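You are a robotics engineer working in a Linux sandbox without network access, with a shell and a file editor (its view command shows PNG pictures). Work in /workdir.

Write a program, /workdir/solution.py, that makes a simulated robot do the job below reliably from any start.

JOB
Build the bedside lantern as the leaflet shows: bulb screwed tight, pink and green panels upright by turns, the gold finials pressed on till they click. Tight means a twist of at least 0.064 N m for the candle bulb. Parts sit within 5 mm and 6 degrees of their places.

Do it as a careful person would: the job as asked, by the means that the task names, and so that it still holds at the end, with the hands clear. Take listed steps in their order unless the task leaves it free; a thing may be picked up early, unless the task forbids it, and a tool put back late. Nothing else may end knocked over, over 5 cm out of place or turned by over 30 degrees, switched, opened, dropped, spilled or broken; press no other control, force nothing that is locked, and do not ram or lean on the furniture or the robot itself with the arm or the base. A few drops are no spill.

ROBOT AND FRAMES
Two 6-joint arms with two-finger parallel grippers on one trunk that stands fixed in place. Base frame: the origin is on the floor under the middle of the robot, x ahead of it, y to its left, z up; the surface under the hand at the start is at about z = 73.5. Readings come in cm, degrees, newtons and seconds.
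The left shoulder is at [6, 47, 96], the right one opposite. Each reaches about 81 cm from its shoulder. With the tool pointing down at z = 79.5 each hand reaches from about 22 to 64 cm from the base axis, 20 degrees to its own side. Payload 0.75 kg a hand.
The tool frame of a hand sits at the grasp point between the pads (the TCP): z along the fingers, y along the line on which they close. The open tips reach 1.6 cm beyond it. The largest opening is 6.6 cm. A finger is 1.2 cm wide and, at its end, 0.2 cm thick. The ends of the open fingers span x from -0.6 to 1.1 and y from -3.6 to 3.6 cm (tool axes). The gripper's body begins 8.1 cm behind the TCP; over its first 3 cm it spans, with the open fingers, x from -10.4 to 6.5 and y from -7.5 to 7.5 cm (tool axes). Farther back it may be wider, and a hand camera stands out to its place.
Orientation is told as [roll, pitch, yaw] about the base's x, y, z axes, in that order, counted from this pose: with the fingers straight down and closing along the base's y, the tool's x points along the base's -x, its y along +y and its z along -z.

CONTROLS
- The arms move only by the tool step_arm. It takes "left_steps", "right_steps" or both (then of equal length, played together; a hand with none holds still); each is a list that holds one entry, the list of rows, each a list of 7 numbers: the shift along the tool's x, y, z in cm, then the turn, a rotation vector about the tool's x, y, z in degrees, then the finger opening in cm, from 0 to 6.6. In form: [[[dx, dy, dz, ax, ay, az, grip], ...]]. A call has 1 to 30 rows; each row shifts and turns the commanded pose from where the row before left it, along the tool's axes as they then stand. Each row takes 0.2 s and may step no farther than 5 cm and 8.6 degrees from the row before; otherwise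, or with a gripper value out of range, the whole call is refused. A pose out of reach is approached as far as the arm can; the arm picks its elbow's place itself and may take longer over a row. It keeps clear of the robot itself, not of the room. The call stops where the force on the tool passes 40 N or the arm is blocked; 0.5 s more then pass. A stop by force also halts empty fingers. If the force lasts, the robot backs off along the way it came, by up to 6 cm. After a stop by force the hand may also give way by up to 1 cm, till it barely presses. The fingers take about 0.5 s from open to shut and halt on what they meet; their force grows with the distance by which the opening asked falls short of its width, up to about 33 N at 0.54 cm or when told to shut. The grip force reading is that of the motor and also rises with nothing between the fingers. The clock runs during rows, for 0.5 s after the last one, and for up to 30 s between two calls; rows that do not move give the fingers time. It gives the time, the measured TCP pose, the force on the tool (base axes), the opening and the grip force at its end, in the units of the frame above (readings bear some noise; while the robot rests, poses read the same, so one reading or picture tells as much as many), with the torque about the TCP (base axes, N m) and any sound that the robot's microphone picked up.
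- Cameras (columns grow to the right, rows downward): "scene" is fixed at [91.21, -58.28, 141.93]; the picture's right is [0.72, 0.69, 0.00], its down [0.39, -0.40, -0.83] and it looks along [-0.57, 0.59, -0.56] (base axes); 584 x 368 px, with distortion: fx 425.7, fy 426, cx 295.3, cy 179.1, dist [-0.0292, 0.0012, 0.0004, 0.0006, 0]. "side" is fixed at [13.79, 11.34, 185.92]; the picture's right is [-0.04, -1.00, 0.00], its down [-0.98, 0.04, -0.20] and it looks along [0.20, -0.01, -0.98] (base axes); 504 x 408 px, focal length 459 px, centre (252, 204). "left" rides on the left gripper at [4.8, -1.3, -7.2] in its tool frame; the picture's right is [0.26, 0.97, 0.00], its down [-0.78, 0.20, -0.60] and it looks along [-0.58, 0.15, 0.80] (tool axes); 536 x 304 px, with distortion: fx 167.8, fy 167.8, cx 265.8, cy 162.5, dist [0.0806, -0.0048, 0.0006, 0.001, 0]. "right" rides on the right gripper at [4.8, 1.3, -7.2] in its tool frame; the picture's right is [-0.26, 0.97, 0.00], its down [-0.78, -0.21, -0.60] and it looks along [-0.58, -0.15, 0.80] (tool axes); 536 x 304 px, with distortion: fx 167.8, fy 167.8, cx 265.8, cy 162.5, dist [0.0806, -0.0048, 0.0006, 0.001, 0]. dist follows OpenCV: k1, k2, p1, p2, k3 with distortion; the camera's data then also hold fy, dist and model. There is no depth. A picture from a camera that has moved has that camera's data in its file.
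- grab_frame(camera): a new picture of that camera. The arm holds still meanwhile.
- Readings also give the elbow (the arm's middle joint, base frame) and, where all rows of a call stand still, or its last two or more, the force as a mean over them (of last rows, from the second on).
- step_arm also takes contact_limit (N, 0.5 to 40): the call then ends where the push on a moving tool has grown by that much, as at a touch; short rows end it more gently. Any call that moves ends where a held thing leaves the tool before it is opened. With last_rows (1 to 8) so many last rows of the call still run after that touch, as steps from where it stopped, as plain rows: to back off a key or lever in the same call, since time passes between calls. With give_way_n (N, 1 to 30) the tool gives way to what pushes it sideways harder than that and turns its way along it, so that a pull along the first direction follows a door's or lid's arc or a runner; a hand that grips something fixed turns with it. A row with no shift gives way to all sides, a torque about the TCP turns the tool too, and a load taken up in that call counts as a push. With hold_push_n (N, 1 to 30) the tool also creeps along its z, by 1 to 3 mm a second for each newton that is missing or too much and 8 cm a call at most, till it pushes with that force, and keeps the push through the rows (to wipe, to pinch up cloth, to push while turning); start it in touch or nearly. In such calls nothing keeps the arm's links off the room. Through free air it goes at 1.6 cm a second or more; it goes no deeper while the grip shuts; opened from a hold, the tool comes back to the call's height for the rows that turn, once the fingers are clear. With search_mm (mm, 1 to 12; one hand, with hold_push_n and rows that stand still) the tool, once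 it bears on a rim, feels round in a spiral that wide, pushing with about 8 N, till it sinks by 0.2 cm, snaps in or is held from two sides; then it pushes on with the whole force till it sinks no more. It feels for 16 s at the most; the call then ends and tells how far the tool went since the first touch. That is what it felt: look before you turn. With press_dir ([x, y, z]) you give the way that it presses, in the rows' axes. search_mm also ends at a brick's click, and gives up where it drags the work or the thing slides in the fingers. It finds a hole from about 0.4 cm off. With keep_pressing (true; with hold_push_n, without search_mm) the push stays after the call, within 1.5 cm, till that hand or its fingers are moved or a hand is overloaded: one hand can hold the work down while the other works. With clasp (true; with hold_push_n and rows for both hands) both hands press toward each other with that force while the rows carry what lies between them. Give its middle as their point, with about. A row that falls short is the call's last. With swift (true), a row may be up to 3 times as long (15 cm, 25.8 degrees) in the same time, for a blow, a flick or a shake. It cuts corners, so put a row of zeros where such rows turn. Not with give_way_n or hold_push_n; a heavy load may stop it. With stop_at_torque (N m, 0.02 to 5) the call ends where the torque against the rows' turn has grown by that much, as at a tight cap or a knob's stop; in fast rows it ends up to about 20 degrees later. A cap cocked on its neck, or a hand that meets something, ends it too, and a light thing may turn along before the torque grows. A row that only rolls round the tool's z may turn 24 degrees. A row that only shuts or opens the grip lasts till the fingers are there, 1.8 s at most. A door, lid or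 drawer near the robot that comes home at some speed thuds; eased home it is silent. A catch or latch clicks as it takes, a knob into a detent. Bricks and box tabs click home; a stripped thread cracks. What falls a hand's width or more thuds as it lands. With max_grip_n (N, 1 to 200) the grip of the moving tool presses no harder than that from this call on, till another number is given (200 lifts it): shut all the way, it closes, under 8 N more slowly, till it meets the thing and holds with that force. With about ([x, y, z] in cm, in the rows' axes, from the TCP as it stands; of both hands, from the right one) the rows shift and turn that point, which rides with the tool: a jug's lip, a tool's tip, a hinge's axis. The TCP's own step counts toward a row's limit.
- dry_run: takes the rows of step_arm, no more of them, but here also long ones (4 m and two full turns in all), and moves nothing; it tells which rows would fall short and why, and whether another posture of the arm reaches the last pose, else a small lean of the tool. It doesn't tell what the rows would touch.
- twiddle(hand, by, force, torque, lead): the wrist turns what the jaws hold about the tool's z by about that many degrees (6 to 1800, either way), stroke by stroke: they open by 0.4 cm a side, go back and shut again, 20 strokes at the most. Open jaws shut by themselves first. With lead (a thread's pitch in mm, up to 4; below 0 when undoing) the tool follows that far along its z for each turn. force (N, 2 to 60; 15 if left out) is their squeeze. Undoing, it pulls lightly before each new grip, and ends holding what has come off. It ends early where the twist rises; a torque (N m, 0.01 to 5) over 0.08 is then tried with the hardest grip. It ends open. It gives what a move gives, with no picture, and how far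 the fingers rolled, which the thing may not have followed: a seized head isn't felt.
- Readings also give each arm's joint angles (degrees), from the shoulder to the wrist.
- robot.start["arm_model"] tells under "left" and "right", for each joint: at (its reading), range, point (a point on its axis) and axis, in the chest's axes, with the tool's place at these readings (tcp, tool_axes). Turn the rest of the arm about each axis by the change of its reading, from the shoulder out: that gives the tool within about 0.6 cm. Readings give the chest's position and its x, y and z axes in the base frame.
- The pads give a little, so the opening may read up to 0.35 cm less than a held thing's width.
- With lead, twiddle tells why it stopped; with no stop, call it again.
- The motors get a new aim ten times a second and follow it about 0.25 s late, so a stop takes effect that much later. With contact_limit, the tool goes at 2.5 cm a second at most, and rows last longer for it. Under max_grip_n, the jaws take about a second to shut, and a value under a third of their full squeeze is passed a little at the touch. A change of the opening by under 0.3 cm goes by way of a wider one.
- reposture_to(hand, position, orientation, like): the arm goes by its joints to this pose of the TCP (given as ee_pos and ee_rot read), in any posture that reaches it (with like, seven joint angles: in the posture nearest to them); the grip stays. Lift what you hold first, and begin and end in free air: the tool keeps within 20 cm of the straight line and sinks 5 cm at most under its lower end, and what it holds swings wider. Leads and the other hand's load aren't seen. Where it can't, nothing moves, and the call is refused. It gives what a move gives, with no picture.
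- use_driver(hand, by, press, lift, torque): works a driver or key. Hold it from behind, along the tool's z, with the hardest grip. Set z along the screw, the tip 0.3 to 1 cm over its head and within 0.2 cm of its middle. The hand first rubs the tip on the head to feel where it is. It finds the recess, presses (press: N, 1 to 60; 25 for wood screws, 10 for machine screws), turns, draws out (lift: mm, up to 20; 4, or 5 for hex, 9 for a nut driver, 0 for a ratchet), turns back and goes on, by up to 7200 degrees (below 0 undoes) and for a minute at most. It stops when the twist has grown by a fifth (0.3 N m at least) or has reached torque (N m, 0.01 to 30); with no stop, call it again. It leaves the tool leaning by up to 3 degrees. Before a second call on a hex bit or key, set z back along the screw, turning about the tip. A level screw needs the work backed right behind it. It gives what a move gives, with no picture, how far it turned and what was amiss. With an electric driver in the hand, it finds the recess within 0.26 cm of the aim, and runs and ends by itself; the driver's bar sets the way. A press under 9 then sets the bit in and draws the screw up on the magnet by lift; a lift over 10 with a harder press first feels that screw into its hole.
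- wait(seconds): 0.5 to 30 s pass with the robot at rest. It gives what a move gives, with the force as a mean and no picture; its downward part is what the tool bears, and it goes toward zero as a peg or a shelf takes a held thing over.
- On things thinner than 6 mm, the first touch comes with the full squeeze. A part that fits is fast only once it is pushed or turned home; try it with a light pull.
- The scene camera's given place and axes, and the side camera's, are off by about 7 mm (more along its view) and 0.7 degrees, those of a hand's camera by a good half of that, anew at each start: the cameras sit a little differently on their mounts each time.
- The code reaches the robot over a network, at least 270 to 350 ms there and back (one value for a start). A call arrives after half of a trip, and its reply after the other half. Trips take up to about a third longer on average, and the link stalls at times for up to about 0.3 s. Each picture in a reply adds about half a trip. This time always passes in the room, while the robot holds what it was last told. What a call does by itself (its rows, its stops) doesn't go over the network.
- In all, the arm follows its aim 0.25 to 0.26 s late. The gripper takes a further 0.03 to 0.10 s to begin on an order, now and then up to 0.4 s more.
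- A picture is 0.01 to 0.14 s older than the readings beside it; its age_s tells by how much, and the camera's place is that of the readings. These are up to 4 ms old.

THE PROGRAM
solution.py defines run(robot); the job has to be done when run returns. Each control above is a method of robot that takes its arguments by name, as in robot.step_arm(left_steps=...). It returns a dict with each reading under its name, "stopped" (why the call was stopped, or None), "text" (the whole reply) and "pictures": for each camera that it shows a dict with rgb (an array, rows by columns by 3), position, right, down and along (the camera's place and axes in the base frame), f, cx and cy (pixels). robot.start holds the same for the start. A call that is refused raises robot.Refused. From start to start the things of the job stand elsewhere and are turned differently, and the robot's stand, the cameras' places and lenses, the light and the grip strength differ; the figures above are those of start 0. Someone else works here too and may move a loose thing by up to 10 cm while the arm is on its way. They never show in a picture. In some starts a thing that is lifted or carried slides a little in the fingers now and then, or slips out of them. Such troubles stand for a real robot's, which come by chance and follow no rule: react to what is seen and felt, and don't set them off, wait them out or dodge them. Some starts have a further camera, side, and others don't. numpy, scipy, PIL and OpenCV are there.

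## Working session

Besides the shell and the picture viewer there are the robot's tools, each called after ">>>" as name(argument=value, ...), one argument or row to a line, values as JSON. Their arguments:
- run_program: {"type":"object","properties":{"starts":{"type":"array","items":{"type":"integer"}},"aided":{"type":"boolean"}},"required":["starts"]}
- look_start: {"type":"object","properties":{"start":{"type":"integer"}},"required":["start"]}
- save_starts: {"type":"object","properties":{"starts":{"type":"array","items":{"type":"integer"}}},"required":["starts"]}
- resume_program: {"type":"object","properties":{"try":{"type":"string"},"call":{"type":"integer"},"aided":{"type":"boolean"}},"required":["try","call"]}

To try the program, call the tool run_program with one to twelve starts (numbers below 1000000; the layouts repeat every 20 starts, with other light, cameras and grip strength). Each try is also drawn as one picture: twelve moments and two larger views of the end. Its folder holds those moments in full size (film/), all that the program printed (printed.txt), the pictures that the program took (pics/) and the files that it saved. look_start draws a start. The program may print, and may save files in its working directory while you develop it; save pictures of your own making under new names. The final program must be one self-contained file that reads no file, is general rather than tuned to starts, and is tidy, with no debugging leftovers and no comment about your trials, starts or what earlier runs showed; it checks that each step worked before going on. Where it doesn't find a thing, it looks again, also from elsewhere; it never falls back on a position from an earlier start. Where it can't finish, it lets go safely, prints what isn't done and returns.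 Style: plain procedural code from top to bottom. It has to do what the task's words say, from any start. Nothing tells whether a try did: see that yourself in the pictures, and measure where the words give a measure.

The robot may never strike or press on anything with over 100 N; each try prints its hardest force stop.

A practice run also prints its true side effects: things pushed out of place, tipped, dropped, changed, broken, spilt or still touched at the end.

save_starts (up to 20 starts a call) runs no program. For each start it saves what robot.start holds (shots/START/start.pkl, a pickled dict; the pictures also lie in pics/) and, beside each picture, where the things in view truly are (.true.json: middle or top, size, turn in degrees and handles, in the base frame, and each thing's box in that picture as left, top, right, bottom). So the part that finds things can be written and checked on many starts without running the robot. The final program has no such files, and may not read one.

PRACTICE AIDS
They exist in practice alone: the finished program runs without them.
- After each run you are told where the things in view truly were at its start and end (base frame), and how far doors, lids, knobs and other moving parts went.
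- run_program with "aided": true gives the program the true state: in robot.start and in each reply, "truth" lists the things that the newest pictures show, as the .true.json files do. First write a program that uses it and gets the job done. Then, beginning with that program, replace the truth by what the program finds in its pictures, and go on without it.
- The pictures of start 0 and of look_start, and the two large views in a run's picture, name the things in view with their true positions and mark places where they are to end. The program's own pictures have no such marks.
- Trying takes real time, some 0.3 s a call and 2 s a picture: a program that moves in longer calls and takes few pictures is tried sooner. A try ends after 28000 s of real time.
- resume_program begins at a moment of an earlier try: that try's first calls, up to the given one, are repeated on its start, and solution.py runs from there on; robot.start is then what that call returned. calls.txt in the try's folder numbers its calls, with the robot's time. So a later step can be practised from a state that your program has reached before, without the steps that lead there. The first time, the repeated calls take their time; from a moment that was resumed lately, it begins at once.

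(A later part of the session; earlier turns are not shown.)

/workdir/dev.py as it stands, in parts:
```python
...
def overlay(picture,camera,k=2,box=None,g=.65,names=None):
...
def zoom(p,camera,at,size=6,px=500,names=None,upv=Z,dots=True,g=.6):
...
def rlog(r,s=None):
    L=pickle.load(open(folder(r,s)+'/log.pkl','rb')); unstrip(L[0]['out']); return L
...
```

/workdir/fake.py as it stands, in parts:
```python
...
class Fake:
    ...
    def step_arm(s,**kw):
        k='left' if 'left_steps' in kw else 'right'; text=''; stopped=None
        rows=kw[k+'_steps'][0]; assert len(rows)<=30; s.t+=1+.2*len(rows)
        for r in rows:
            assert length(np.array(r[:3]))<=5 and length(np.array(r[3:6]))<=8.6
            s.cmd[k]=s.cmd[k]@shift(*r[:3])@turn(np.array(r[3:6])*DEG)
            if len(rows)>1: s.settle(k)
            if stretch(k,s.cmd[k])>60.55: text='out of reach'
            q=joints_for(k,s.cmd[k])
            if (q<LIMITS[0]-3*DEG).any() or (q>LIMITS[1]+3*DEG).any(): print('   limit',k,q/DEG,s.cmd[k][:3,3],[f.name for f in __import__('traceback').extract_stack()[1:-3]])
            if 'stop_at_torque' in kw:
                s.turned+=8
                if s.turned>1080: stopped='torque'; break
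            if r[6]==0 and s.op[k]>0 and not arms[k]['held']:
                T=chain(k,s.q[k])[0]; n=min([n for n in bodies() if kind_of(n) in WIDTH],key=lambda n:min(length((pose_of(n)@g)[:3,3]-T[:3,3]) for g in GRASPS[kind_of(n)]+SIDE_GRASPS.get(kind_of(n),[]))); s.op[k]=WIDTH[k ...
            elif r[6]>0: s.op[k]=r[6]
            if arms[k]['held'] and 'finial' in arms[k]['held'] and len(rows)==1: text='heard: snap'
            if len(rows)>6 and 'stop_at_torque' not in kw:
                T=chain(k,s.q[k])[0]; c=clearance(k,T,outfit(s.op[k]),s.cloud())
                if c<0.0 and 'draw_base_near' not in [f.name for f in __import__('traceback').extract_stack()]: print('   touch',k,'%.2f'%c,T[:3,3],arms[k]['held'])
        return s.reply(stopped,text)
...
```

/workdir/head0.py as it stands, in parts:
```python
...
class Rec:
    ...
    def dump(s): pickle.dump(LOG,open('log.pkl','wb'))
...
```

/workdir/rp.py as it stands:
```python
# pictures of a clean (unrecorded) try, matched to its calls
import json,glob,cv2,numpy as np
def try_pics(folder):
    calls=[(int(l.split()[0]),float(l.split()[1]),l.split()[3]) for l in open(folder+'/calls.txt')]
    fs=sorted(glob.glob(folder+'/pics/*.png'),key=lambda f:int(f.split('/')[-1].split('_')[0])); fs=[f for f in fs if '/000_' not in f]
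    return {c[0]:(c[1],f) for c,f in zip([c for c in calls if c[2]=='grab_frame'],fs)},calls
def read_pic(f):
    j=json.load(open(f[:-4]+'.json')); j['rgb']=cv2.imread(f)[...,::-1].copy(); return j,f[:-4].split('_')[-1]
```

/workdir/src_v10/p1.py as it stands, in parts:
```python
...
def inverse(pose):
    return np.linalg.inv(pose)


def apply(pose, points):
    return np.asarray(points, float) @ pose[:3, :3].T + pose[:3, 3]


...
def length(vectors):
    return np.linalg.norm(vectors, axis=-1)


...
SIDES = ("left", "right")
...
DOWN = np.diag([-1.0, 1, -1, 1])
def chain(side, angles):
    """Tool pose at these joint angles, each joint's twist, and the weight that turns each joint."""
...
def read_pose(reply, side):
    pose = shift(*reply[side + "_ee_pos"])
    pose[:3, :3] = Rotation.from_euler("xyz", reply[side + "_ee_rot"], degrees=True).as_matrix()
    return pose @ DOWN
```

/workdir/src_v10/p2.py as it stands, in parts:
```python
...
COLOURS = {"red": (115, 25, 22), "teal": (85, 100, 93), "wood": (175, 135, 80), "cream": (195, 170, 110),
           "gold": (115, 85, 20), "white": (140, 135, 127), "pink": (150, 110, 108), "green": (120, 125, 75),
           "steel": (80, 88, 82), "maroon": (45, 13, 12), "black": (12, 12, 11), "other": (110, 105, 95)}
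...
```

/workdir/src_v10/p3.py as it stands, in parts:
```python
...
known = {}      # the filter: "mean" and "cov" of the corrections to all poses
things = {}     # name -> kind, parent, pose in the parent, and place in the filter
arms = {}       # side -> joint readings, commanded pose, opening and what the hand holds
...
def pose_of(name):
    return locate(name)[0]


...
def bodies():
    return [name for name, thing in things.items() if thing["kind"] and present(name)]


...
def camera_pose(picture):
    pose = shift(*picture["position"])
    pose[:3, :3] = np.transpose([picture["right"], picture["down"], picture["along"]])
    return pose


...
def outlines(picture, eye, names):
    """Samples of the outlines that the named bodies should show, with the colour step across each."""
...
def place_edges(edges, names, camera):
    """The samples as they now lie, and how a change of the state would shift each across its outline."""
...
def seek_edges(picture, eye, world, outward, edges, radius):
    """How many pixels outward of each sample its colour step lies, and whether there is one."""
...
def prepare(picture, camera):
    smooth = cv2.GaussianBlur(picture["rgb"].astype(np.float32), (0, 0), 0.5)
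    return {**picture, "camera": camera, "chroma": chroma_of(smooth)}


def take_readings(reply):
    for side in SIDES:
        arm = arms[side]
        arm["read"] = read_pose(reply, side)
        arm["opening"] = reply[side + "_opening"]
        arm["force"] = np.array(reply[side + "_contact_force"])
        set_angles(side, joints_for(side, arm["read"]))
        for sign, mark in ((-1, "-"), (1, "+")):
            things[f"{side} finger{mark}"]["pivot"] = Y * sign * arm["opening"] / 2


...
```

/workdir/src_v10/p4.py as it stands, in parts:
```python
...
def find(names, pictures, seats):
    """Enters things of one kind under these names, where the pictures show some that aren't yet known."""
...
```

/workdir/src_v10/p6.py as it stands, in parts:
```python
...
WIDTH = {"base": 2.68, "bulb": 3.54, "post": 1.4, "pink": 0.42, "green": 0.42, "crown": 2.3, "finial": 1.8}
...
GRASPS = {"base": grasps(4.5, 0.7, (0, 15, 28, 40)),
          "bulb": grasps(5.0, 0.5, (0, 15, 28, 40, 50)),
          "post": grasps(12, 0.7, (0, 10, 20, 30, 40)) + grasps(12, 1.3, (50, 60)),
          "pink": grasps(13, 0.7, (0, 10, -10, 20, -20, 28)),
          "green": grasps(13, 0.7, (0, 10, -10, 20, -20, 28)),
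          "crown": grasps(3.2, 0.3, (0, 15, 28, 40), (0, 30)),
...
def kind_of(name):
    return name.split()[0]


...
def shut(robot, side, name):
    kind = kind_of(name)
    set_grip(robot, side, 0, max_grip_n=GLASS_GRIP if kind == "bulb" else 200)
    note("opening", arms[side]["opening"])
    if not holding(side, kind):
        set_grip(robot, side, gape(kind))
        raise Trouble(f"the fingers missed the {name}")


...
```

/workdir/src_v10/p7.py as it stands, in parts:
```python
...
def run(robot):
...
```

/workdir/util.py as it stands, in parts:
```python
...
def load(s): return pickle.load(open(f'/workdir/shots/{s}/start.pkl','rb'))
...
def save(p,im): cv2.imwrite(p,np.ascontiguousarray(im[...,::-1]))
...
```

View /workdir/v/a.png

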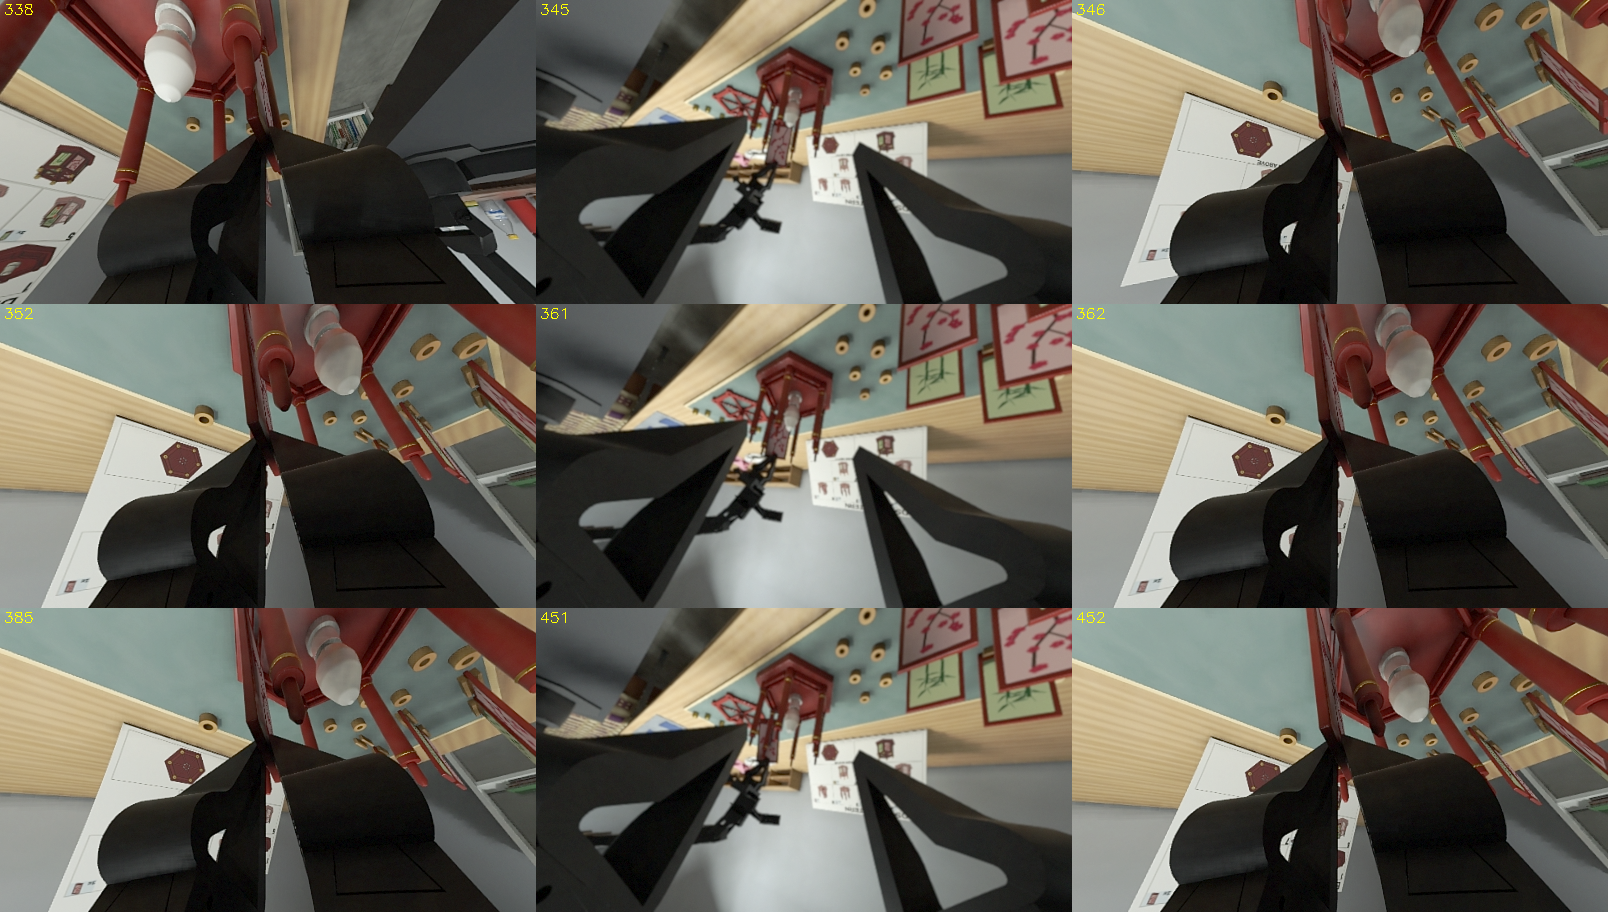

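```bash
cd /workdir && cat >> rp.py <<'E'
from dev import *
import dev
class Done(Exception): pass
class Replay:
    class Refused(Exception): pass
    def __init__(s,folder,last=10**9):
        s.P,s.calls=try_pics(folder); s.k=0; s.last=last; s.op={k:6.6 for k in SIDES}; s.pics={}
        pics={f[:-4].split('_')[-1]:read_pic(f)[0] for f in glob.glob(folder+'/pics/000_*.png')}
        ref=rlog(23,160)[0]['out']; s.mount={k:inverse(read_pose(ref,k))@camera_pose(ref['pictures'][k]) for k in SIDES}
        s.T={k:s.hand(pics[k],k) for k in SIDES}; s.start={**s.reply(),'pictures':pics}
    def hand(s,j,k):
        T=camera_pose(j)@inverse(s.mount[k]); T[:3,:3]=Rotation.from_matrix(T[:3,:3]).as_matrix(); return T
    def reply(s):
        r=dict(stopped=None,text='',time=0)
        for k in SIDES:
            T=s.T[k]; r[k+'_ee_pos']=T[:3,3]; r[k+'_ee_rot']=Rotation.from_matrix((T@DOWN)[:3,:3]).as_euler('xyz',degrees=True)
            r[k+'_opening']=s.op[k]; r[k+'_contact_force']=[0,0,0]; r[k+'_moment']=[0,0,0]
        return r
    def nxt(s): return min(i for i in s.P if i>s.k)
    def reposture_to(s,**kw): return s.reply()
    def step_arm(s,**kw):
        k='left' if 'left_steps' in kw else 'right'; rows=kw[k+'_steps'][0]
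        if rows[-1][6]>0: s.op[k]=rows[-1][6]
        elif 'max_grip_n' in kw:
            T=pose_of(k); n=min([n for n in bodies() if kind_of(n) in WIDTH],key=lambda n:min(length((pose_of(n)@g)[:3,3]-T[:3,3]) for g in GRASPS[kind_of(n)])); s.op[k]={'bulb':3.29,'crown':2.02,'finial':1.73,'post':1.3,'base':2.56}.get(kind_of(n),.39)
        if 'max_grip_n' not in kw:
            for i in sorted(i for i in s.P if i>s.k)[:2]:
                if s.P[i][1].endswith(k+'.png'): s.T[k]=s.hand(read_pic(s.P[i][1])[0],k); break
            else: s.T[k]=chain(k,arms[k]['aim'])[0] if arms[k]['aim'] is not None else s.T[k]
        return s.reply()
    def grab_frame(s,camera):
        s.k=s.nxt()
        if s.k>s.last: raise Done()
        j,c=read_pic(s.P[s.k][1])
        if c!=camera: raise Done('out of step at %d'%s.k)
        s.T[c]=s.hand(j,c); take_readings(s.reply()); return {'pictures':{c:j}}
E
cat > t.py <<'E'
from rp import *
import copy,sys
R=Replay('runs/024_start194',650)
print(' '.join('%d%s'%(i,R.P[i][1].split('_')[-1][0]) for i in R.P if 30<i<130))
print([ (c[0],round(c[1]-p[1],1)) for p,c in zip(R.calls,R.calls[1:]) if 50<c[0]<130 and c[1]-p[1]>4])
E
python t.py
```

```text
31l 34r 36r 38r 41r 45l 46r 48l 49r 51l 52r 57l 58r 60l 61r 64l 66l 68l 75l 83l 91l 99l 107l 115l 118l 120l 122l 125l 129r
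[(62, 5.3), (63, 4.9), (71, 6.8), (73, 6.9), (79, 7.6), (81, 6.8), (87, 6.8), (89, 6.8), (95, 6.8), (97, 6.8), (103, 4.2), (106, 4.4), (117, 4.8)]
```

```bash
cd /workdir && cat > t.py <<'E'
from rp import *
import copy,sys,pickle
R=Replay('runs/024_start194',680); S={}
def nt(*a):
    if R.k>=300 and a[0] not in('find','paper'): print(R.k,*[('%.2f'%x if isinstance(x,(float,np.floating)) else x) for x in a])
dev.note=nt; dev.checkpoint=lambda:None
ST=[240]*4+[125,2]; dev.stroke=lambda r,s: ST.pop(0)
dev.square_up=lambda *a: np.zeros(3)
dev.lower=lambda *a: not 340<R.k<625
_l=dev.look
def lk(robot,side,free=True):
    p=_l(robot,side,free); S[R.k]=(side,known['mean'].copy(),np.diag(known['cov']).copy(),copy.deepcopy(things),copy.deepcopy(arms)); return p
dev.look=lk
try: run(R)
except Done as e: print('done',e)
pickle.dump(S,open('S194.pkl','wb'))
E
python t.py 2>&1 | sed 's/  */ /g; s/\[ /[/g' > o1.txt; wc -l o1.txt; head -75 o1.txt | cut -c1-130; tail -2 o1.txt
```

```text
86 o1.txt
301 inspect pink 1 57/0.90
301 at pink 1 [0.07 -0.07 -3.02]
303 inspect pink 1 69/0.80
303 at pink 1 [0.03 -0.09 0.01]
303 opening 0.39
306 inspect pink 1 53/0.71
306 again pink 1 0.68 0.68 [-0.03 0. 0.09 0.13 2.73 -0.17] 0
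306 held [0.03 -0.01 0.01 0.42 0.52 -0.3 ]
311 inspect pink 1 71/0.85 pink 1 43/0.57 base 58/0.98 base 34/0.89
311 again pink 1 0.72 0.72 [-0.01 0. -0. -0. -0.21 -0.12] 0
314 inspect pink 1 25/0.68 pink 1 39/0.40 base 56/0.98 base 59/0.88
314 again pink 1 0.47 0.50 [-0.02 -0. -0.01 -0. 0.13 0.04] 0
317 inspect pink 1 14/0.45 pink 1 39/0.45 base 56/0.98 base 63/0.87
317 again pink 1 0.41 0.48 [-0.08 -0. -0.2 -0.02 1.28 0.05] 0
317 hover [0.08 0.05 2.34] 0.13 [0.01 0. 0.01 0.35 -0.2 -0.3 ]
325 inspect pink 1 29/0.76 pink 1 53/0.61 base 56/0.98 base 75/0.81
328 inspect pink 1 33/0.90 pink 1 15/0.18 base 55/0.98 base 80/0.89
328 placed pink 1 [-0.02 0.01 0.06] 0.36
328 plan 1.70 right pink 1 28.00
331 inspect pink 1 21/0.97
331 at pink 1 [-4.13 -0.12 -7.83]
333 inspect pink 1 45/0.93
333 at pink 1 [-1.41 -0. -2.54]
335 inspect pink 1 36/0.83
335 at pink 1 [-0.05 -0.04 0.16]
335 opening 0.39
338 inspect pink 1 48/0.70
338 again pink 1 0.63 0.65 [-0. -0. 0.02 -0.05 -0.2 -0.04] 0
338 held [0.01 0. 0.01 -0.62 -0.13 0.03]
343 inspect pink 1 48/0.18 pink 1 75/0.76 base 55/0.98 base 3/1.00
343 again pink 1 0.51 0.53 [-0.17 0. -0.31 0.04 0.65 -0.05] 0
346 inspect pink 1 25/0.26 pink 1 70/0.81 base 55/0.95 base 37/1.00
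346 again pink 1 0.65 0.69 [-0.36 -0.01 0.21 0.05 -3.07 -0. ] 0
349 inspect pink 1 24/0.14 pink 1 56/0.73 base 55/0.94 base 40/0.93
349 again pink 1 0.52 0.67 [-0.52 -0.01 0.39 -0.01 -1.51 -0. ] 0
349 hover [0.89 0.19 2.17] 1.02 [-0.53 -0. 0.4 -0.45 -1.47 -0.31]
352 inspect pink 1 23/0.11 pink 1 45/0.65 base 55/0.94 base 49/0.90
352 again pink 1 0.46 0.54 [-0.51 -0.01 0.3 -0.01 -1.63 -0. ] 0
352 hover [-0.12 -0.06 2.24] 0.87 [-0.55 -0.01 0.43 -0.46 -1.11 -0.3 ]
362 inspect pink 1 19/0.10 pink 1 38/0.77 base 54/0.96 base 50/0.85
362 again pink 1 0.49 0.55 [0.39 0. -0.3 0. 2.63 -0. ] 0
362 hover [-0.4 -0.07 2.19] 1.65 [-0.57 -0.01 0.39 -0.46 -0.06 -0.28]
373 inspect pink 1 21/0.12 pink 1 28/0.65 base 55/0.95 base 45/0.90
373 again pink 1 0.38 0.57 [-0.57 -0. 0.27 -0.01 -1.92 0.01] 0
373 hover [0.86 0.48 2.42] 1.26 [-1.13 -0.01 0.64 -0.47 -2.42 -0.27]
376 inspect pink 1 19/0.13 pink 1 19/0.45 base 55/0.96 base 58/0.93
376 again pink 1 0.38 0.44 [0.37 -0. -0.37 -0.01 4.1 -0.01] 0
376 again pink 1 0.38 0.28 [0.31 0. -0.26 0. 2.88 0. ] 1
376 again pink 1 0.38 0.38 [0.32 0. -0.23 -0. 5.57 -0.01] 2
376 again pink 1 0.38 0.23 [0.22 -0. -0.43 -0. 4.36 -0.01] 3
376 again pink 1 0.38 0.30 [0.28 0. -0.21 -0. 4.29 -0. ] 4
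376 hover [-0.22 0.21 2.45] 0.37 [-1.13 -0.01 0.63 -0.47 -2.32 -0.27]
385 inspect pink 1 19/0.15 pink 1 52/0.56 base 55/0.96 base 58/0.88
385 again pink 1 0.50 0.60 [0.27 0. -0.19 0.02 3.44 -0.01] 0
385 hover [-0.2 -0.53 2.46] 0.72 [-1.03 -0.02 0.58 -0.46 -1.76 -0.32]
388 inspect pink 1 25/0.58 pink 1 48/0.83 base 55/0.98 base 36/0.84
388 again pink 1 0.69 0.69 [-0.34 -0. 0.2 0.01 2.74 0. ] 0
388 hover [1.17 -0.02 2.45] 3.30 [-1.06 -0.02 0.62 -0.45 -1.81 -0.34]
391 inspect pink 1 21/0.09 pink 1 61/0.79 base 55/0.97 base 44/0.83
391 again pink 1 0.61 0.67 [-0.63 -0. 0.37 0.01 -0.41 -0. ] 0
391 hover [0.26 -0.44 2.57] 1.52 [-1.01 -0.02 0.6 -0.44 -1.96 -0.36]
402 inspect pink 1 18/0.10 pink 1 48/0.63 base 55/0.95 base 45/0.93
402 again pink 1 0.49 0.60 [0.13 0. -0.21 0.01 1.71 0. ] 0
402 hover [-0.88 -0.23 2.41] 0.13 [-0.94 -0.02 0.55 -0.43 -0.81 -0.39]
405 inspect pink 1 15/0.15 pink 1 39/0.69 base 55/0.95 base 45/0.89
405 again pink 1 0.51 0.49 [0.03 -0. -0.08 0. 2.41 0.01] 0
405 hover [-1.66 -0.32 2.53] 2.64 [-0.91 -0.02 0.53 -0.44 -0.42 -0.39]
416 inspect pink 1 16/0.31 pink 1 37/0.65 base 55/0.95 base 45/0.98
416 again pink 1 0.48 0.54 [0.08 -0. -0.11 -0.01 1.13 -0.01] 0
416 hover [-1.98 -0.39 2.59] 2.69 [-0.89 -0.03 0.52 -0.44 -0.05 -0.4 ]
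426 inspect pink 1 15/0.12 pink 1 54/0.68 base 55/0.93 base 46/0.90
426 again pink 1 0.56 0.60 [0.07 0. -0.06 0.01 1.13 -0. ] 0
426 hover [-1.85 -0.75 2.6 ] 2.87 [-0.86 -0.03 0.5 -0.43 0.83 -0.4 ]
429 inspect pink 1 19/0.29 pink 1 62/0.71 base 55/0.97 base 47/0.93
429 again pink 1 0.58 0.56 [-0.05 -0. 0.02 -0.01 1.06 0.01] 0
452 hover [-4.03 -1.84 3.24] 9.82 [-0.4 -0.03 -0.08 -0.45 2.53 -0.43]
done out of step at 463
```

```bash
cd /workdir && cat > t2.py <<'E'
from rp import *
import pickle,copy
S=pickle.load(open('S194.pkl','rb')); P,_=try_pics('runs/024_start194')
def go(i):
    side,m,v,th,ar=S[i]; things.clear(); things.update(copy.deepcopy(th)); arms.update(copy.deepcopy(ar)); known['mean']=m.copy(); known['cov']=np.diag(v); known.update(faint=[],berth=0)
    j,c=read_pic(P[i][1]); return prepare(j,c)
if __name__=='__main__':
    rows=[[],[]]
    for i in (342,345,348,351):
        p=go(i); at=apply(pose_of('pink 1'),[0,0,7])
        rows[0].append(zoom(p,'left camera',at,22,380,['pink 1'])); rows[1].append(zoom(p,'left camera',at,22,380,dots=False))
    save('v/a.png',np.vstack([np.hstack(r) for r in rows]))
E
python t2.py
```

```text
(no output)
```

View /workdir/v/a.png

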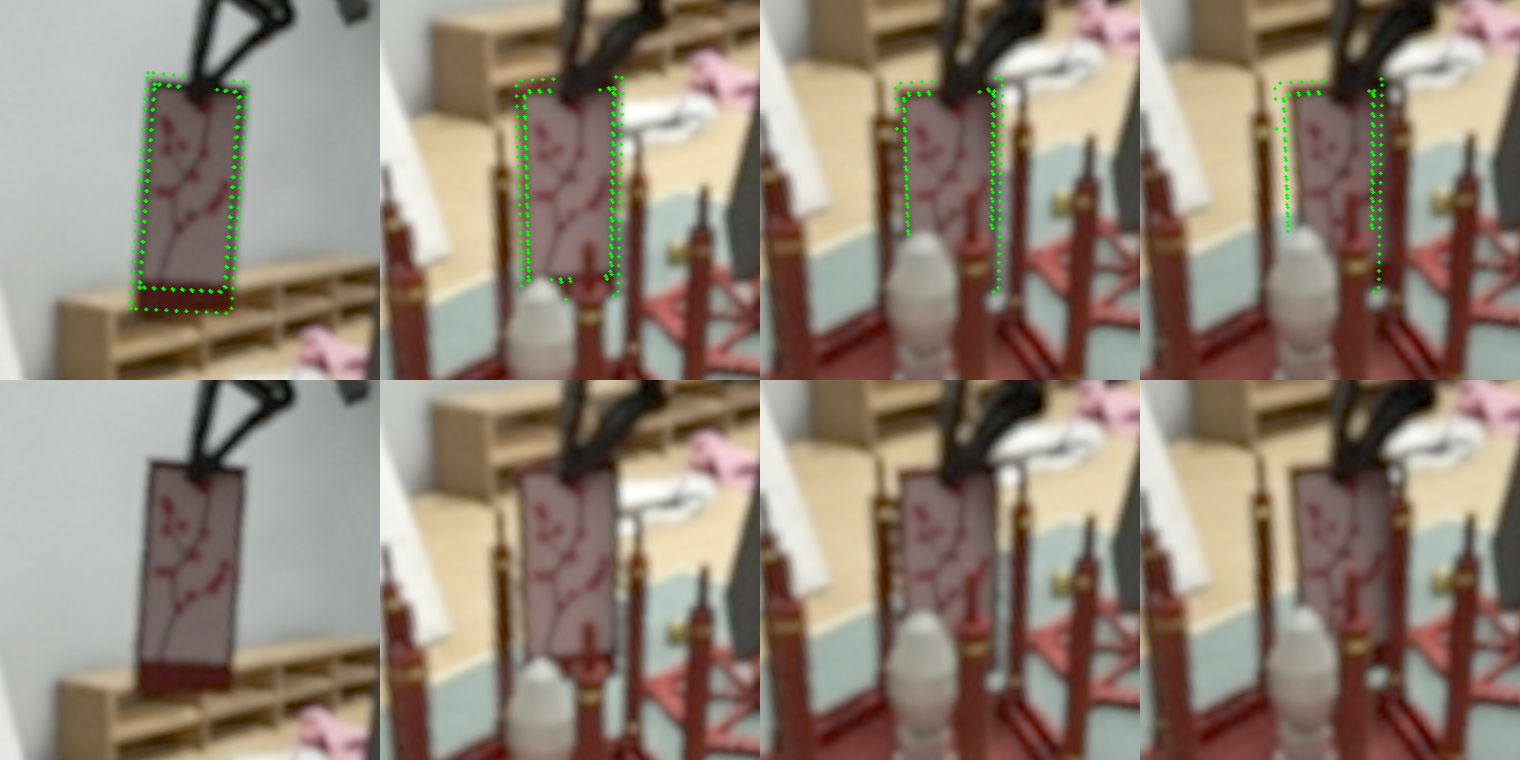

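```bash
cd /workdir && cat > t3.py <<'E'
from t2 import *
names=list(COLOURS)
for i in (342,345,346,349):
    p=go(i); cam=p['camera']+' camera'; e=outlines(p,pose_of(cam),['pink 1']); eye,W,O,rows=place_edges(e,['pink 1'],cam)
    off,found=seek_edges(p,eye,W,O,e,np.full(len(W),2.5)); pt=e['point']
    key=[('%s/%s'%(names[a],names[b]),'L' if n[0]<-.7 else 'R' if n[0]>.7 else 'T' if n[2]>.7 else 'B' if n[2]<-.7 else 'y%+d'%np.sign(n[1])) for a,b,n in zip(e['inner'],e['outer'],e['normal'])]
    print(i,'pixel %.3f'%e['pixel'].mean())
    for k in sorted(set(key)):
        m=np.array([x==k for x in key])
        if m.sum()>3: print('  ',k,m.sum(),'w %.1f'%e['weight'][m].sum(),'found %.2f'%found[m].mean(),'off',np.percentile(off[m],[15,50,85]))
ims=[]
for i in (338,346,349):
    p=go(i); ims.append(overlay(p,'right camera',3,(215,0,315,180),names=['pink 1']));ims.append(gam(up(p['rgb'],3),.65)[:540,645:945])
save('v/a.png',np.hstack(ims))
E
python t3.py
```

```text
342 pixel 0.243
   ('pink/red', 'B') 18 w 9.6 found 1.00 off [-1.79 -1.56 -1.25]
   ('pink/red', 'L') 40 w 6.0 found 0.00 off [-2.5  -2.5  -1.18]
   ('pink/red', 'R') 44 w 5.9 found 0.00 off [-2.5 -2.5 -2.1]
   ('pink/red', 'T') 11 w 6.7 found 0.00 off [-2.5  -2.03 -1.88]
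   ('red/other', 'B') 10 w 5.6 found 0.40 off [-0.94  0.    0.57]
   ('red/other', 'L') 23 w 4.8 found 0.74 off [-0.78 -0.47 -0.16]
   ('red/other', 'R') 25 w 4.8 found 0.84 off [-1.38 -0.78 -0.47]
   ('red/other', 'T') 6 w 4.2 found 0.83 off [-1.64 -1.33 -1.17]
345 pixel 0.271
   ('pink/red', 'B') 7 w 3.1 found 0.86 off [-1.8  -1.09 -0.38]
   ('pink/red', 'L') 42 w 5.1 found 0.05 off [-2.5 -2.5 -2.5]
   ('pink/red', 'R') 41 w 6.4 found 0.07 off [-2.5  -1.25 -0.78]
   ('pink/red', 'T') 9 w 2.7 found 0.67 off [-1.22 -0.94 -0.53]
   ('red/other', 'L') 13 w 2.1 found 0.54 off [-1.34 -0.94 -0.75]
   ('red/other', 'R') 15 w 2.3 found 0.13 off [-0.77 -0.31  0.27]
   ('red/other', 'T') 5 w 2.3 found 0.00 off [-1.19  0.47  0.53]
   ('red/teal', 'L') 9 w 1.1 found 0.67 off [-1.84 -1.41 -1.16]
346 pixel 0.071
   ('pink/red', 'y+1') 15 w 13.9 found 1.00 off [-0.77 -0.16  0.3 ]
   ('pink/red', 'y-1') 17 w 16.2 found 0.82 off [-1.91  0.47  1.22]
   ('pink/teal', 'y+1') 24 w 23.7 found 1.00 off [-0.47 -0.08  0.47]
   ('red/black', 'y-1') 4 w 4.0 found 0.50 off [-0.47 -0.08  0.31]
   ('red/other', 'y-1') 4 w 3.8 found 1.00 off [-0.24 -0.16 -0.07]
   ('red/teal', 'y-1') 6 w 6.0 found 1.00 off [-0.16  0.    0.04]
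349 pixel 0.065
   ('pink/red', 'y+1') 7 w 6.7 found 1.00 off [-0.02  0.    0.33]
   ('pink/red', 'y-1') 17 w 16.2 found 0.82 off [-2.12 -1.25  1.03]
   ('pink/teal', 'y+1') 18 w 17.2 found 1.00 off [-0.47 -0.16  0.38]
   ('red/black', 'y-1') 4 w 4.0 found 0.25 off [-0.48 -0.23  0.1 ]
   ('red/other', 'y-1') 4 w 3.8 found 1.00 off [-0.16 -0.08  0.  ]
   ('red/teal', 'y-1') 6 w 5.2 found 0.83 off [-0.2  -0.16  0.27]
```

View /workdir/v/a.png

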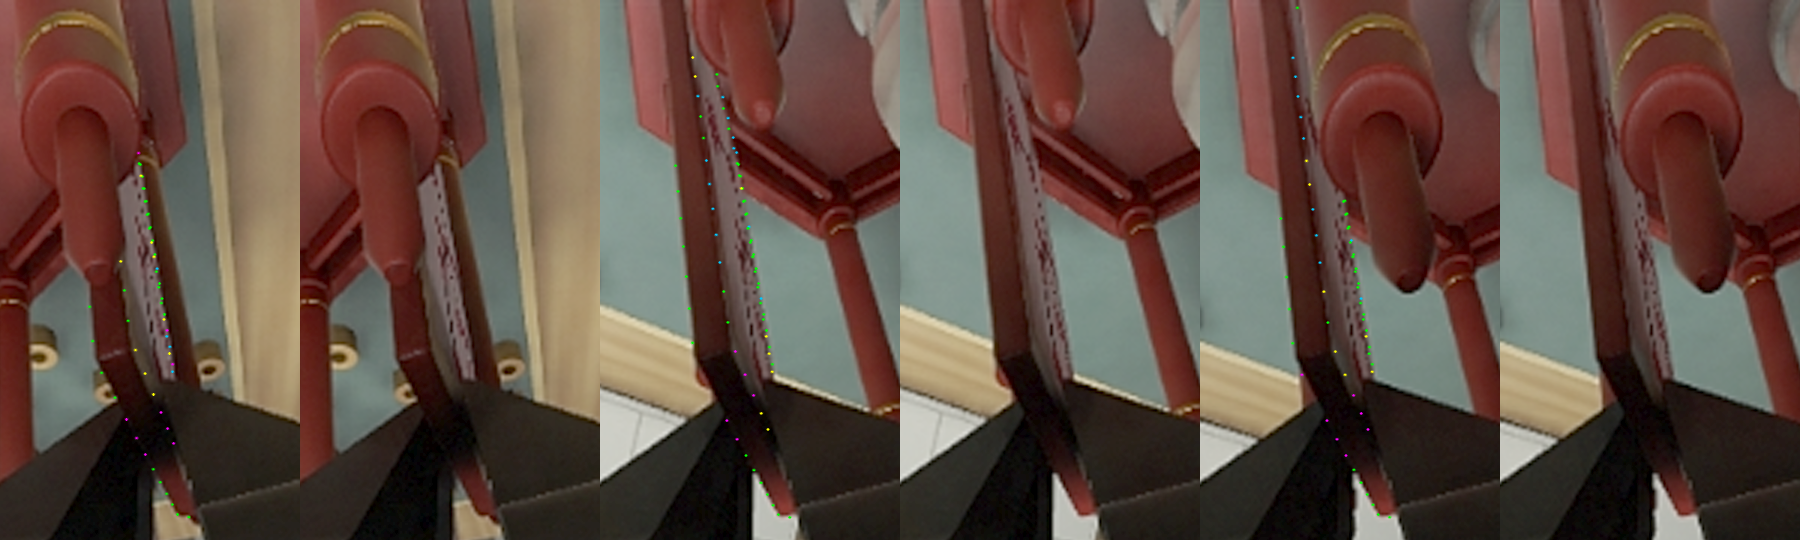

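```bash
cd /workdir && cat > t4.py <<'E'
import glob,re,numpy as np
n=0
for f in sorted(glob.glob('runs/01[78]*/notes.txt')+glob.glob('runs/02[03]*/notes.txt')):
    L=open(f).read().split('\n'); held=None; tilt=None
    for k,l in enumerate(L):
        if m:=re.search(r'\] plan \S+ (\w+) (\w+ ?\d?) .* (\S+)$',l): cand,tilt=m[2].strip(),m[3]
        if '] opening' in l: held=cand; t0=int(l[1:].split()[0])
        if '] lower' in l or '] placed' in l or 'stroke' in l: low=True
        if '] placed' in l or 'stroke' in l: held=None
        if (m:=re.search(r'^\[(\d+).*again (\w+ ?\d?) (\d\.\d\d) (\d\.\d\d) \[(.*)\]',l)) and m[2].strip()==held:
            n+=1
            if float(m[4])>=float(m[3])+.12 and L[k-2].find('lower')<0:
                nx=[re.sub(r'.*inspect ','',x).replace(held+' ','')[:16] for x in L[k+1:k+8] if 'inspect' in x][:2]
                print(f[5:17],held,'t%s'%tilt[:-3],'+%d'%(int(m[1])-t0),re.sub(r'.*inspect ','',L[k-1]).replace(held+' ','')[:16],'|',m[3],m[4],np.round([float(x) for x in m[5].split()],2)[[0,2,4]],nx)
print(n)
E
python t4.py | cut -c1-150
```

```text
017_start80/ green 3 t0 +23 8/0.18 33/0.34 b | 0.54 0.82 [ 0.01 -0.08  0.33] ['crown 0/0.00']
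017_start84/ finial 4 t15 +5 19/0.42 crown 13 | 0.29 0.45 [-0.09  0.11 -4.02] ['19/0.30 crown 13', '19/0.30 crown 13']
017_start84/ finial 4 t15 +7 19/0.30 crown 13 | 0.19 0.43 [-0.1   0.14 -4.55] ['19/0.30 crown 13']
017_start84/ finial 5 t15 +5 19/0.44 crown 13 | 0.35 0.49 [-0.11  0.28 -4.36] ['19/0.49 crown 13', '18/0.37 crown 14']
017_start84/ finial 5 t15 +16 15/0.44 crown 14 | 0.31 0.68 [-0.22 -0.24  0.84] ['finial 6 16/0.91', 'finial 6 24/0.91']
017_start84/ finial 6 t0 +9 20/0.64 crown 13 | 0.54 0.67 [ 0.08  0.02 -5.06] ['24/0.44 crown 18']
017_start84/ finial 6 t0 +15 24/0.44 crown 18 | 0.35 0.47 [ 0.08 -0.19  0.58] ['22/0.43 crown 17', 'finial 1 15/0.97']
017_start84/ finial 6 t0 +17 22/0.43 crown 17 | 0.31 0.53 [ 0.05 -0.37  0.27] ['finial 1 15/0.97', 'finial 1 23/0.96']
017_start84/ finial 1 t0 +5 18/0.35 crown 21 | 0.28 0.47 [-0.2   0.3  -4.18] ['19/0.44 crown 21', '21/0.69 crown 22']
017_start84/ finial 1 t0 +7 19/0.44 crown 21 | 0.36 0.61 [-0.07  0.07 -4.87] ['21/0.69 crown 22']
017_start84/ finial 1 t0 +17 20/0.50 crown 23 | 0.37 0.63 [ 0.03 -0.44  0.64] []
017_start85/ finial 1 t15 +2 20/0.75 | 0.58 0.76 [-0.08  0.14 -6.06] ['19/0.40 crown 11', '20/0.73 crown 25']
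017_start85/ finial 5 t0 +2 28/0.42 | 0.38 0.52 [-0.1   0.3  -2.41] ['25/0.66 crown 16', '25/0.62 crown 16']
017_start85/ finial 6 t0 +2 27/0.65 | 0.49 0.61 [-0.08  0.19 -1.62] ['26/0.46 crown 20', '26/0.61 crown 20']
017_start89/ finial 1 t28 +5 18/0.48 crown 13 | 0.41 0.59 [-0.26  0.5  -0.42] ['18/0.72 crown 17', '18/0.57 crown 18']
017_start89/ finial 2 t28 +9 17/0.66 crown 14 | 0.51 0.63 [-0.08  0.21  0.02] ['19/0.69 crown 14', '16/0.73 crown 13']
017_start89/ finial 5 t0 +5 22/0.28 crown 22 | 0.30 0.55 [-0.22  0.44 -2.9 ] ['24/0.64 crown 19', '22/0.58 crown 19']
017_start89/ finial 5 t0 +18 20/0.32 crown 21 | 0.25 0.41 [-0.01 -0.37  0.7 ] ['finial 6 15/1.00', 'finial 6 24/0.81']
017_start89/ finial 6 t0 +2 26/0.65 | 0.54 0.69 [-0.07  0.2  -1.29] ['22/0.76 crown 16', '21/0.79 crown 16']
017_start89/ finial 4 t28 +16 16/0.50 crown 15 | 0.42 0.66 [-0.01 -0.58 -0.01] ['finial 3 10/1.00', 'finial 3 22/1.00']
017_start89/ finial 3 t15 +5 18/0.78 crown 93 | 0.56 0.69 [-0.09  0.17 -3.27] ['20/0.63 crown 11', '19/0.71 crown 13']
017_start93/ finial 4 t28 +6 20/0.50 crown 96 | 0.42 0.54 [ 0.03 -0.1  -0.22] ['20/0.55 crown 10', '20/0.55 crown 64']
017_start94/ finial 6 t15 +10 22/0.24 crown 18 | 0.20 0.42 [-0.29 -0.21 -1.11] ['25/0.57 crown 18', '21/0.71 crown 19']
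017_start95/ pink 3 t0 +2 35/0.74 | 0.72 0.84 [0.27 0.14 2.23] ['47/0.21 49/0.62 ', '37/0.30 48/0.67 ']
017_start95/ pink 3 t0 +7 47/0.21 49/0.62  | 0.41 0.53 [-0.36 -0.47 -0.11] ['37/0.30 48/0.67 ', '27/0.26 41/0.61 ']
017_start95/ finial 2 t15 +2 18/0.48 | 0.40 0.77 [-0.23  0.69 -5.86] ['20/0.52 crown 10', '21/0.63 crown 97']
017_start95/ finial 4 t15 +2 21/0.65 | 0.51 0.71 [-0.17  0.35 -4.92] ['24/0.70 crown 19', '20/0.65 crown 19']
017_start95/ finial 5 t15 +2 20/0.60 | 0.46 0.70 [-0.14  0.27 -5.28] ['20/0.66 crown 19', '21/0.73 crown 19']
017_start95/ finial 6 t0 +2 25/0.43 | 0.38 0.62 [-0.14  0.43 -1.82] ['22/0.58 crown 14', '22/0.64 crown 14']
017_start95/ finial 6 t0 +18 21/0.50 crown 20 | 0.42 0.73 [-0.   -0.44 -0.59] []
017_start96/ bulb t28 +2 23/0.60 | 0.48 0.68 [-0.09  0.2   1.99] ['20/0.74 base 22/', '36/0.48 base 62/']
017_start96/ green 3 t0 +9 25/0.57 50/0.81  | 0.70 0.85 [-0.01  0.59 -1.17] ['16/0.98 42/0.96 ']
017_start96/ finial 2 t0 +5 25/0.45 | 0.37 0.54 [-0.06  0.21 -1.44] ['23/0.57', '23/0.66']
017_start96/ finial 2 t0 +5 23/0.59 crown 20 | 0.48 0.60 [-0.09  0.2  -2.43] ['22/0.42 crown 19', '25/0.44 crown 19']
017_start96/ finial 2 t0 +8 22/0.42 crown 19 | 0.36 0.49 [-0.21  0.36 -2.57] ['25/0.44 crown 19']
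017_start96/ finial 2 t0 +17 21/0.34 crown 24 | 0.27 0.53 [-0.03 -0.35 -0.47] ['finial 3 14/0.93', 'finial 3 25/0.85']
017_start96/ finial 3 t0 +2 24/0.51 | 0.46 0.62 [-0.11  0.36 -0.39] ['23/0.58', '23/0.54']
017_start96/ finial 3 t0 +2 24/0.50 | 0.41 0.58 [-0.1   0.27 -2.7 ] ['25/0.67 crown 18', '23/0.74 crown 18']
017_start96/ finial 5 t28 +8 19/0.05 crown 18 | 0.04 0.49 [-0.1  -0.19  0.31] ['19/0.31 crown 12']
017_start96/ finial 5 t28 +10 19/0.31 crown 12 | 0.29 0.49 [-0.07 -0.24 -0.17] ['19/0.69 crown 80', '17/0.94 crown 14']
017_start96/ finial 1 t28 +10 18/0.42 crown 21 | 0.33 0.52 [-0.22  0.4  -0.21] ['20/0.61 crown 18']
017_start97/ green 2 t0 +9 68/0.14 38/0.34  | 0.24 0.52 [ 0.31 -0.22  8.82] ['54/0.25 43/0.90 ', '53/0.70 39/0.94 ']
017_start97/ green 2 t0 +12 54/0.25 43/0.90  | 0.53 0.82 [-0.23  0.02  8.1 ] ['53/0.70 39/0.94 ']
017_start97/ green 2 t10 +7 93/0.68 46/0.85  | 0.70 0.84 [ 0.24  0.54 -0.57] ['66/0.76 42/0.93 ', '58/0.75 39/0.94 ']
017_start97/ finial 1 t48 +2 14/0.39 | 0.28 0.56 [-0.17 -0.06  0.21] ['18/0.69 crown 44', '17/0.63 crown 50']
017_start98/ pink 2 t10 +24 27/0.37 23/0.66  | 0.46 0.60 [ 0.09 -0.07  3.59] ['pink 1 32/0.85', 'pink 1 53/0.84']
017_start98/ pink 2 t10 +2 51/0.61 | 0.57 0.74 [ 0.53 -0.22  1.39] ['49/0.29 71/0.71 ', '34/0.46 67/0.69 ']
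017_start98/ pink 2 t10 +25 24/0.43 21/0.44  | 0.38 0.55 [ 0.11 -0.06  3.29] ['green 1 27/0.92']
017_start98/ finial 3 t28 +17 16/0.48 crown 13 | 0.45 0.66 [ 0.03 -0.58  0.14] ['finial 4 13/1.00', 'finial 4 22/0.95']
017_start98/ finial 4 t15 +2 22/0.67 | 0.58 0.70 [-0.03  0.06 -4.62] ['24/0.53 crown 14', '24/0.45 crown 14']
017_start98/ finial 5 t0 +7 20/0.43 crown 13 | 0.34 0.49 [-0.09  0.32 -1.44] ['23/0.39 crown 13']
017_start98/ finial 5 t0 +16 23/0.47 crown 20 | 0.36 0.57 [ 0.02 -0.4  -0.25] ['finial 6 15/1.00', 'finial 6 25/0.85']
017_start98/ finial 6 t0 +16 21/0.44 crown 15 | 0.35 0.48 [-0.05 -0.24 -0.54] []
017_start99/ finial 2 t28 +2 16/0.44 | 0.33 0.49 [-0.03  0.25  0.18] ['16/0.31 crown 10', '16/0.25 crown 99']
017_start99/ finial 2 t28 +5 16/0.31 crown 10 | 0.24 0.42 [-0.17  0.7  -0.68] ['16/0.25 crown 99', '15/0.13 crown 11']
017_start99/ finial 2 t28 +7 16/0.25 crown 99 | 0.19 0.39 [-0.13  0.49 -0.68] ['15/0.13 crown 11']
017_start99/ finial 2 t28 +9 15/0.13 crown 11 | 0.10 0.30 [-0.12  0.45 -0.72] ['19/0.74 crown 10', '18/0.64 crown 12']
017_start99/ finial 3 t28 +2 16/0.38 | 0.52 0.68 [-0.08  0.26 -0.22] ['14/0.41 crown 97', '14/0.34 crown 97']
017_start99/ finial 3 t28 +7 14/0.34 crown 97 | 0.36 0.49 [-0.15  0.39 -0.73] ['14/0.35 crown 59']
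017_start99/ finial 4 t28 +2 15/0.41 | 0.37 0.60 [-0.09  0.23  0.34] ['14/0.50 crown 92', '14/0.64 crown 92']
017_start99/ finial 5 t15 +2 17/0.41 | 0.39 0.68 [-0.13  0.34  0.24] ['14/0.67 crown 12', '13/0.63 crown 22']
017_start99/ finial 5 t15 +11 14/0.55 crown 19 | 0.42 0.54 [-0.15  0.2   1.9 ] ['23/0.48 crown 15']
017_start99/ finial 5 t15 +17 23/0.48 crown 15 | 0.40 0.56 [-0.1  -0.27  1.67] ['21/0.85 crown 20', 'finial 6 14/1.00']
017_start99/ finial 6 t0 +2 18/0.27 | 0.30 0.61 [-0.19  0.5   1.08] ['15/0.58 crown 12', '14/0.49 crown 13']
017_start99/ finial 6 t0 +15 26/0.36 crown 17 | 0.27 0.44 [ 0.03 -0.2  -0.61] ['20/0.25 crown 18', 'finial 1 13/0.93']
017_start99/ finial 6 t0 +17 20/0.25 crown 18 | 0.20 0.65 [ 0.01 -0.47  0.59] ['finial 1 13/0.93', 'finial 1 26/1.00']
017_start99/ finial 1 t0 +5 20/0.30 crown 14 | 0.32 0.64 [-0.23  0.47  1.08] ['19/0.74 crown 17', '20/0.70 crown 16']
017_start99/ finial 1 t0 +18 20/0.43 crown 18 | 0.37 0.64 [ 0.04 -0.32  0.13] []
018_start100 finial 4 t40 +10 20/0.76 crown 11 | 0.60 0.74 [-0.05  0.16  0.65] ['21/1.00 crown 15']
018_start100 finial 3 t28 +5 18/0.72 crown 19 | 0.57 0.71 [-0.07  0.21  1.28] ['20/0.89 crown 18', '19/0.88 crown 21']
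018_start102 green 3 t0 +2 53/0.65 | 0.63 0.75 [-0.02 -0.17  1.28] ['64/0.85 53/0.86 ', '23/0.97 49/0.90 ']
018_start102 finial 3 t28 +5 19/0.69 crown 18 | 0.51 0.65 [-0.13  0.23  0.13] ['18/0.77 crown 12', '18/0.77 crown 15']
018_start102 finial 5 t15 +9 22/0.46 crown 14 | 0.37 0.52 [-0.13  0.16 -5.47] ['23/0.81 crown 14', '19/0.72 crown 18']
018_start103 finial 2 t40 +9 21/0.43 crown 58 | 0.34 0.48 [-0.1   0.21  0.17] ['22/0.87 crown 66', '19/0.95 crown 12']
018_start106 finial 3 t28 +9 17/0.63 crown 11 | 0.53 0.69 [-0.05  0.24  0.73] ['22/0.91 crown 14', '14/0.89 crown 14']
018_start107 finial 1 t28 +6 18/0.45 crown 10 | 0.38 0.59 [-0.08  0.26  0.22] ['19/0.58 crown 88', '19/0.53 crown 77']
018_start107 finial 4 t15 +7 20/0.63 crown 13 | 0.51 0.64 [-0.12  0.3  -1.55] ['21/0.71 crown 13']
018_start110 green 3 t0 +24 9/0.12 38/0.11 b | 0.25 0.84 [ 0.03 -0.07  0.58] ['crown 69/0.99']
018_start111 finial 4 t15 +5 20/0.50 crown 14 | 0.48 0.70 [ 0.03 -0.13 -4.86] ['18/0.60 crown 71', '19/0.90 crown 10']
018_start111 finial 4 t15 +9 18/0.60 crown 71 | 0.52 0.65 [-0.04  0.15  3.39] ['19/0.90 crown 10', '21/0.85 crown 95']
018_start111 finial 3 t0 +5 19/0.49 crown 21 | 0.49 0.63 [-0.19  0.16 -0.28] ['21/0.74 crown 12', '20/0.65 crown 12']
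018_start111 finial 3 t0 +10 20/0.65 crown 12 | 0.52 0.69 [ 0.02  0.09 -2.11] ['28/0.71 crown 17']
018_start112 pink 3 t0 +13 14/0.50 39/0.60  | 0.52 0.64 [-0.12 -0.07  1.22] ['25/0.64 5/0.70 b']
018_start112 finial 6 t15 +5 22/0.55 crown 16 | 0.45 0.59 [-0.16  0.22 -3.26] ['19/0.64 crown 18', '19/0.49 crown 17']
018_start113 finial 5 t15 +2 20/0.74 | 0.61 0.73 [-0.02  0.02 -4.74] ['20/0.69 crown 13', '20/0.59 crown 13']
018_start115 bulb t28 +2 27/0.51 | 0.44 0.64 [ 0.04  0.21 -3.33] ['2/1.00 18/0.77 b', '8/0.55 34/0.70 b']
018_start115 finial 1 t28 +6 19/0.52 crown 10 | 0.41 0.59 [-0.16  0.44  0.71] ['18/0.68 crown 10', '18/0.68 crown 81']
018_start115 finial 2 t28 +10 18/0.55 crown 15 | 0.44 0.61 [-0.06  0.11  0.3 ] ['20/0.80 crown 13', '17/0.80 crown 14']
018_start118 pink 3 t10 +23 21/0.47 21/0.51  | 0.44 0.59 [ 0.11 -0.13  3.89] ['pink 1 32/0.72', 'pink 1 57/0.82']
018_start118 finial 2 t40 +5 20/0.74 crown 54 | 0.59 0.72 [ 0.02 -0.06  2.65] ['22/0.71 crown 62', '21/0.51 crown 55']
018_start118 finial 4 t15 +5 22/0.61 crown 14 | 0.54 0.67 [-0.13  0.35 -1.29] ['17/0.67 crown 24', '19/0.71 crown 21']Traceback (most recent call last):
  File "/workdir/t4.py", line 14, in <module>
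    print(f[5:17],held,'t%s'%tilt[:-3],'+%d'%(int(m[1])-t0),re.sub(r'.*inspect ','',L[k-1]).replace(held+' ','')[:16],'|',m[3],m[4],np.round([float(x) for x in m[5].split()],2)[[0,2,4]],nx)
                             ~~~~^^^^^
TypeError: 'NoneType' object is not subscriptable
```

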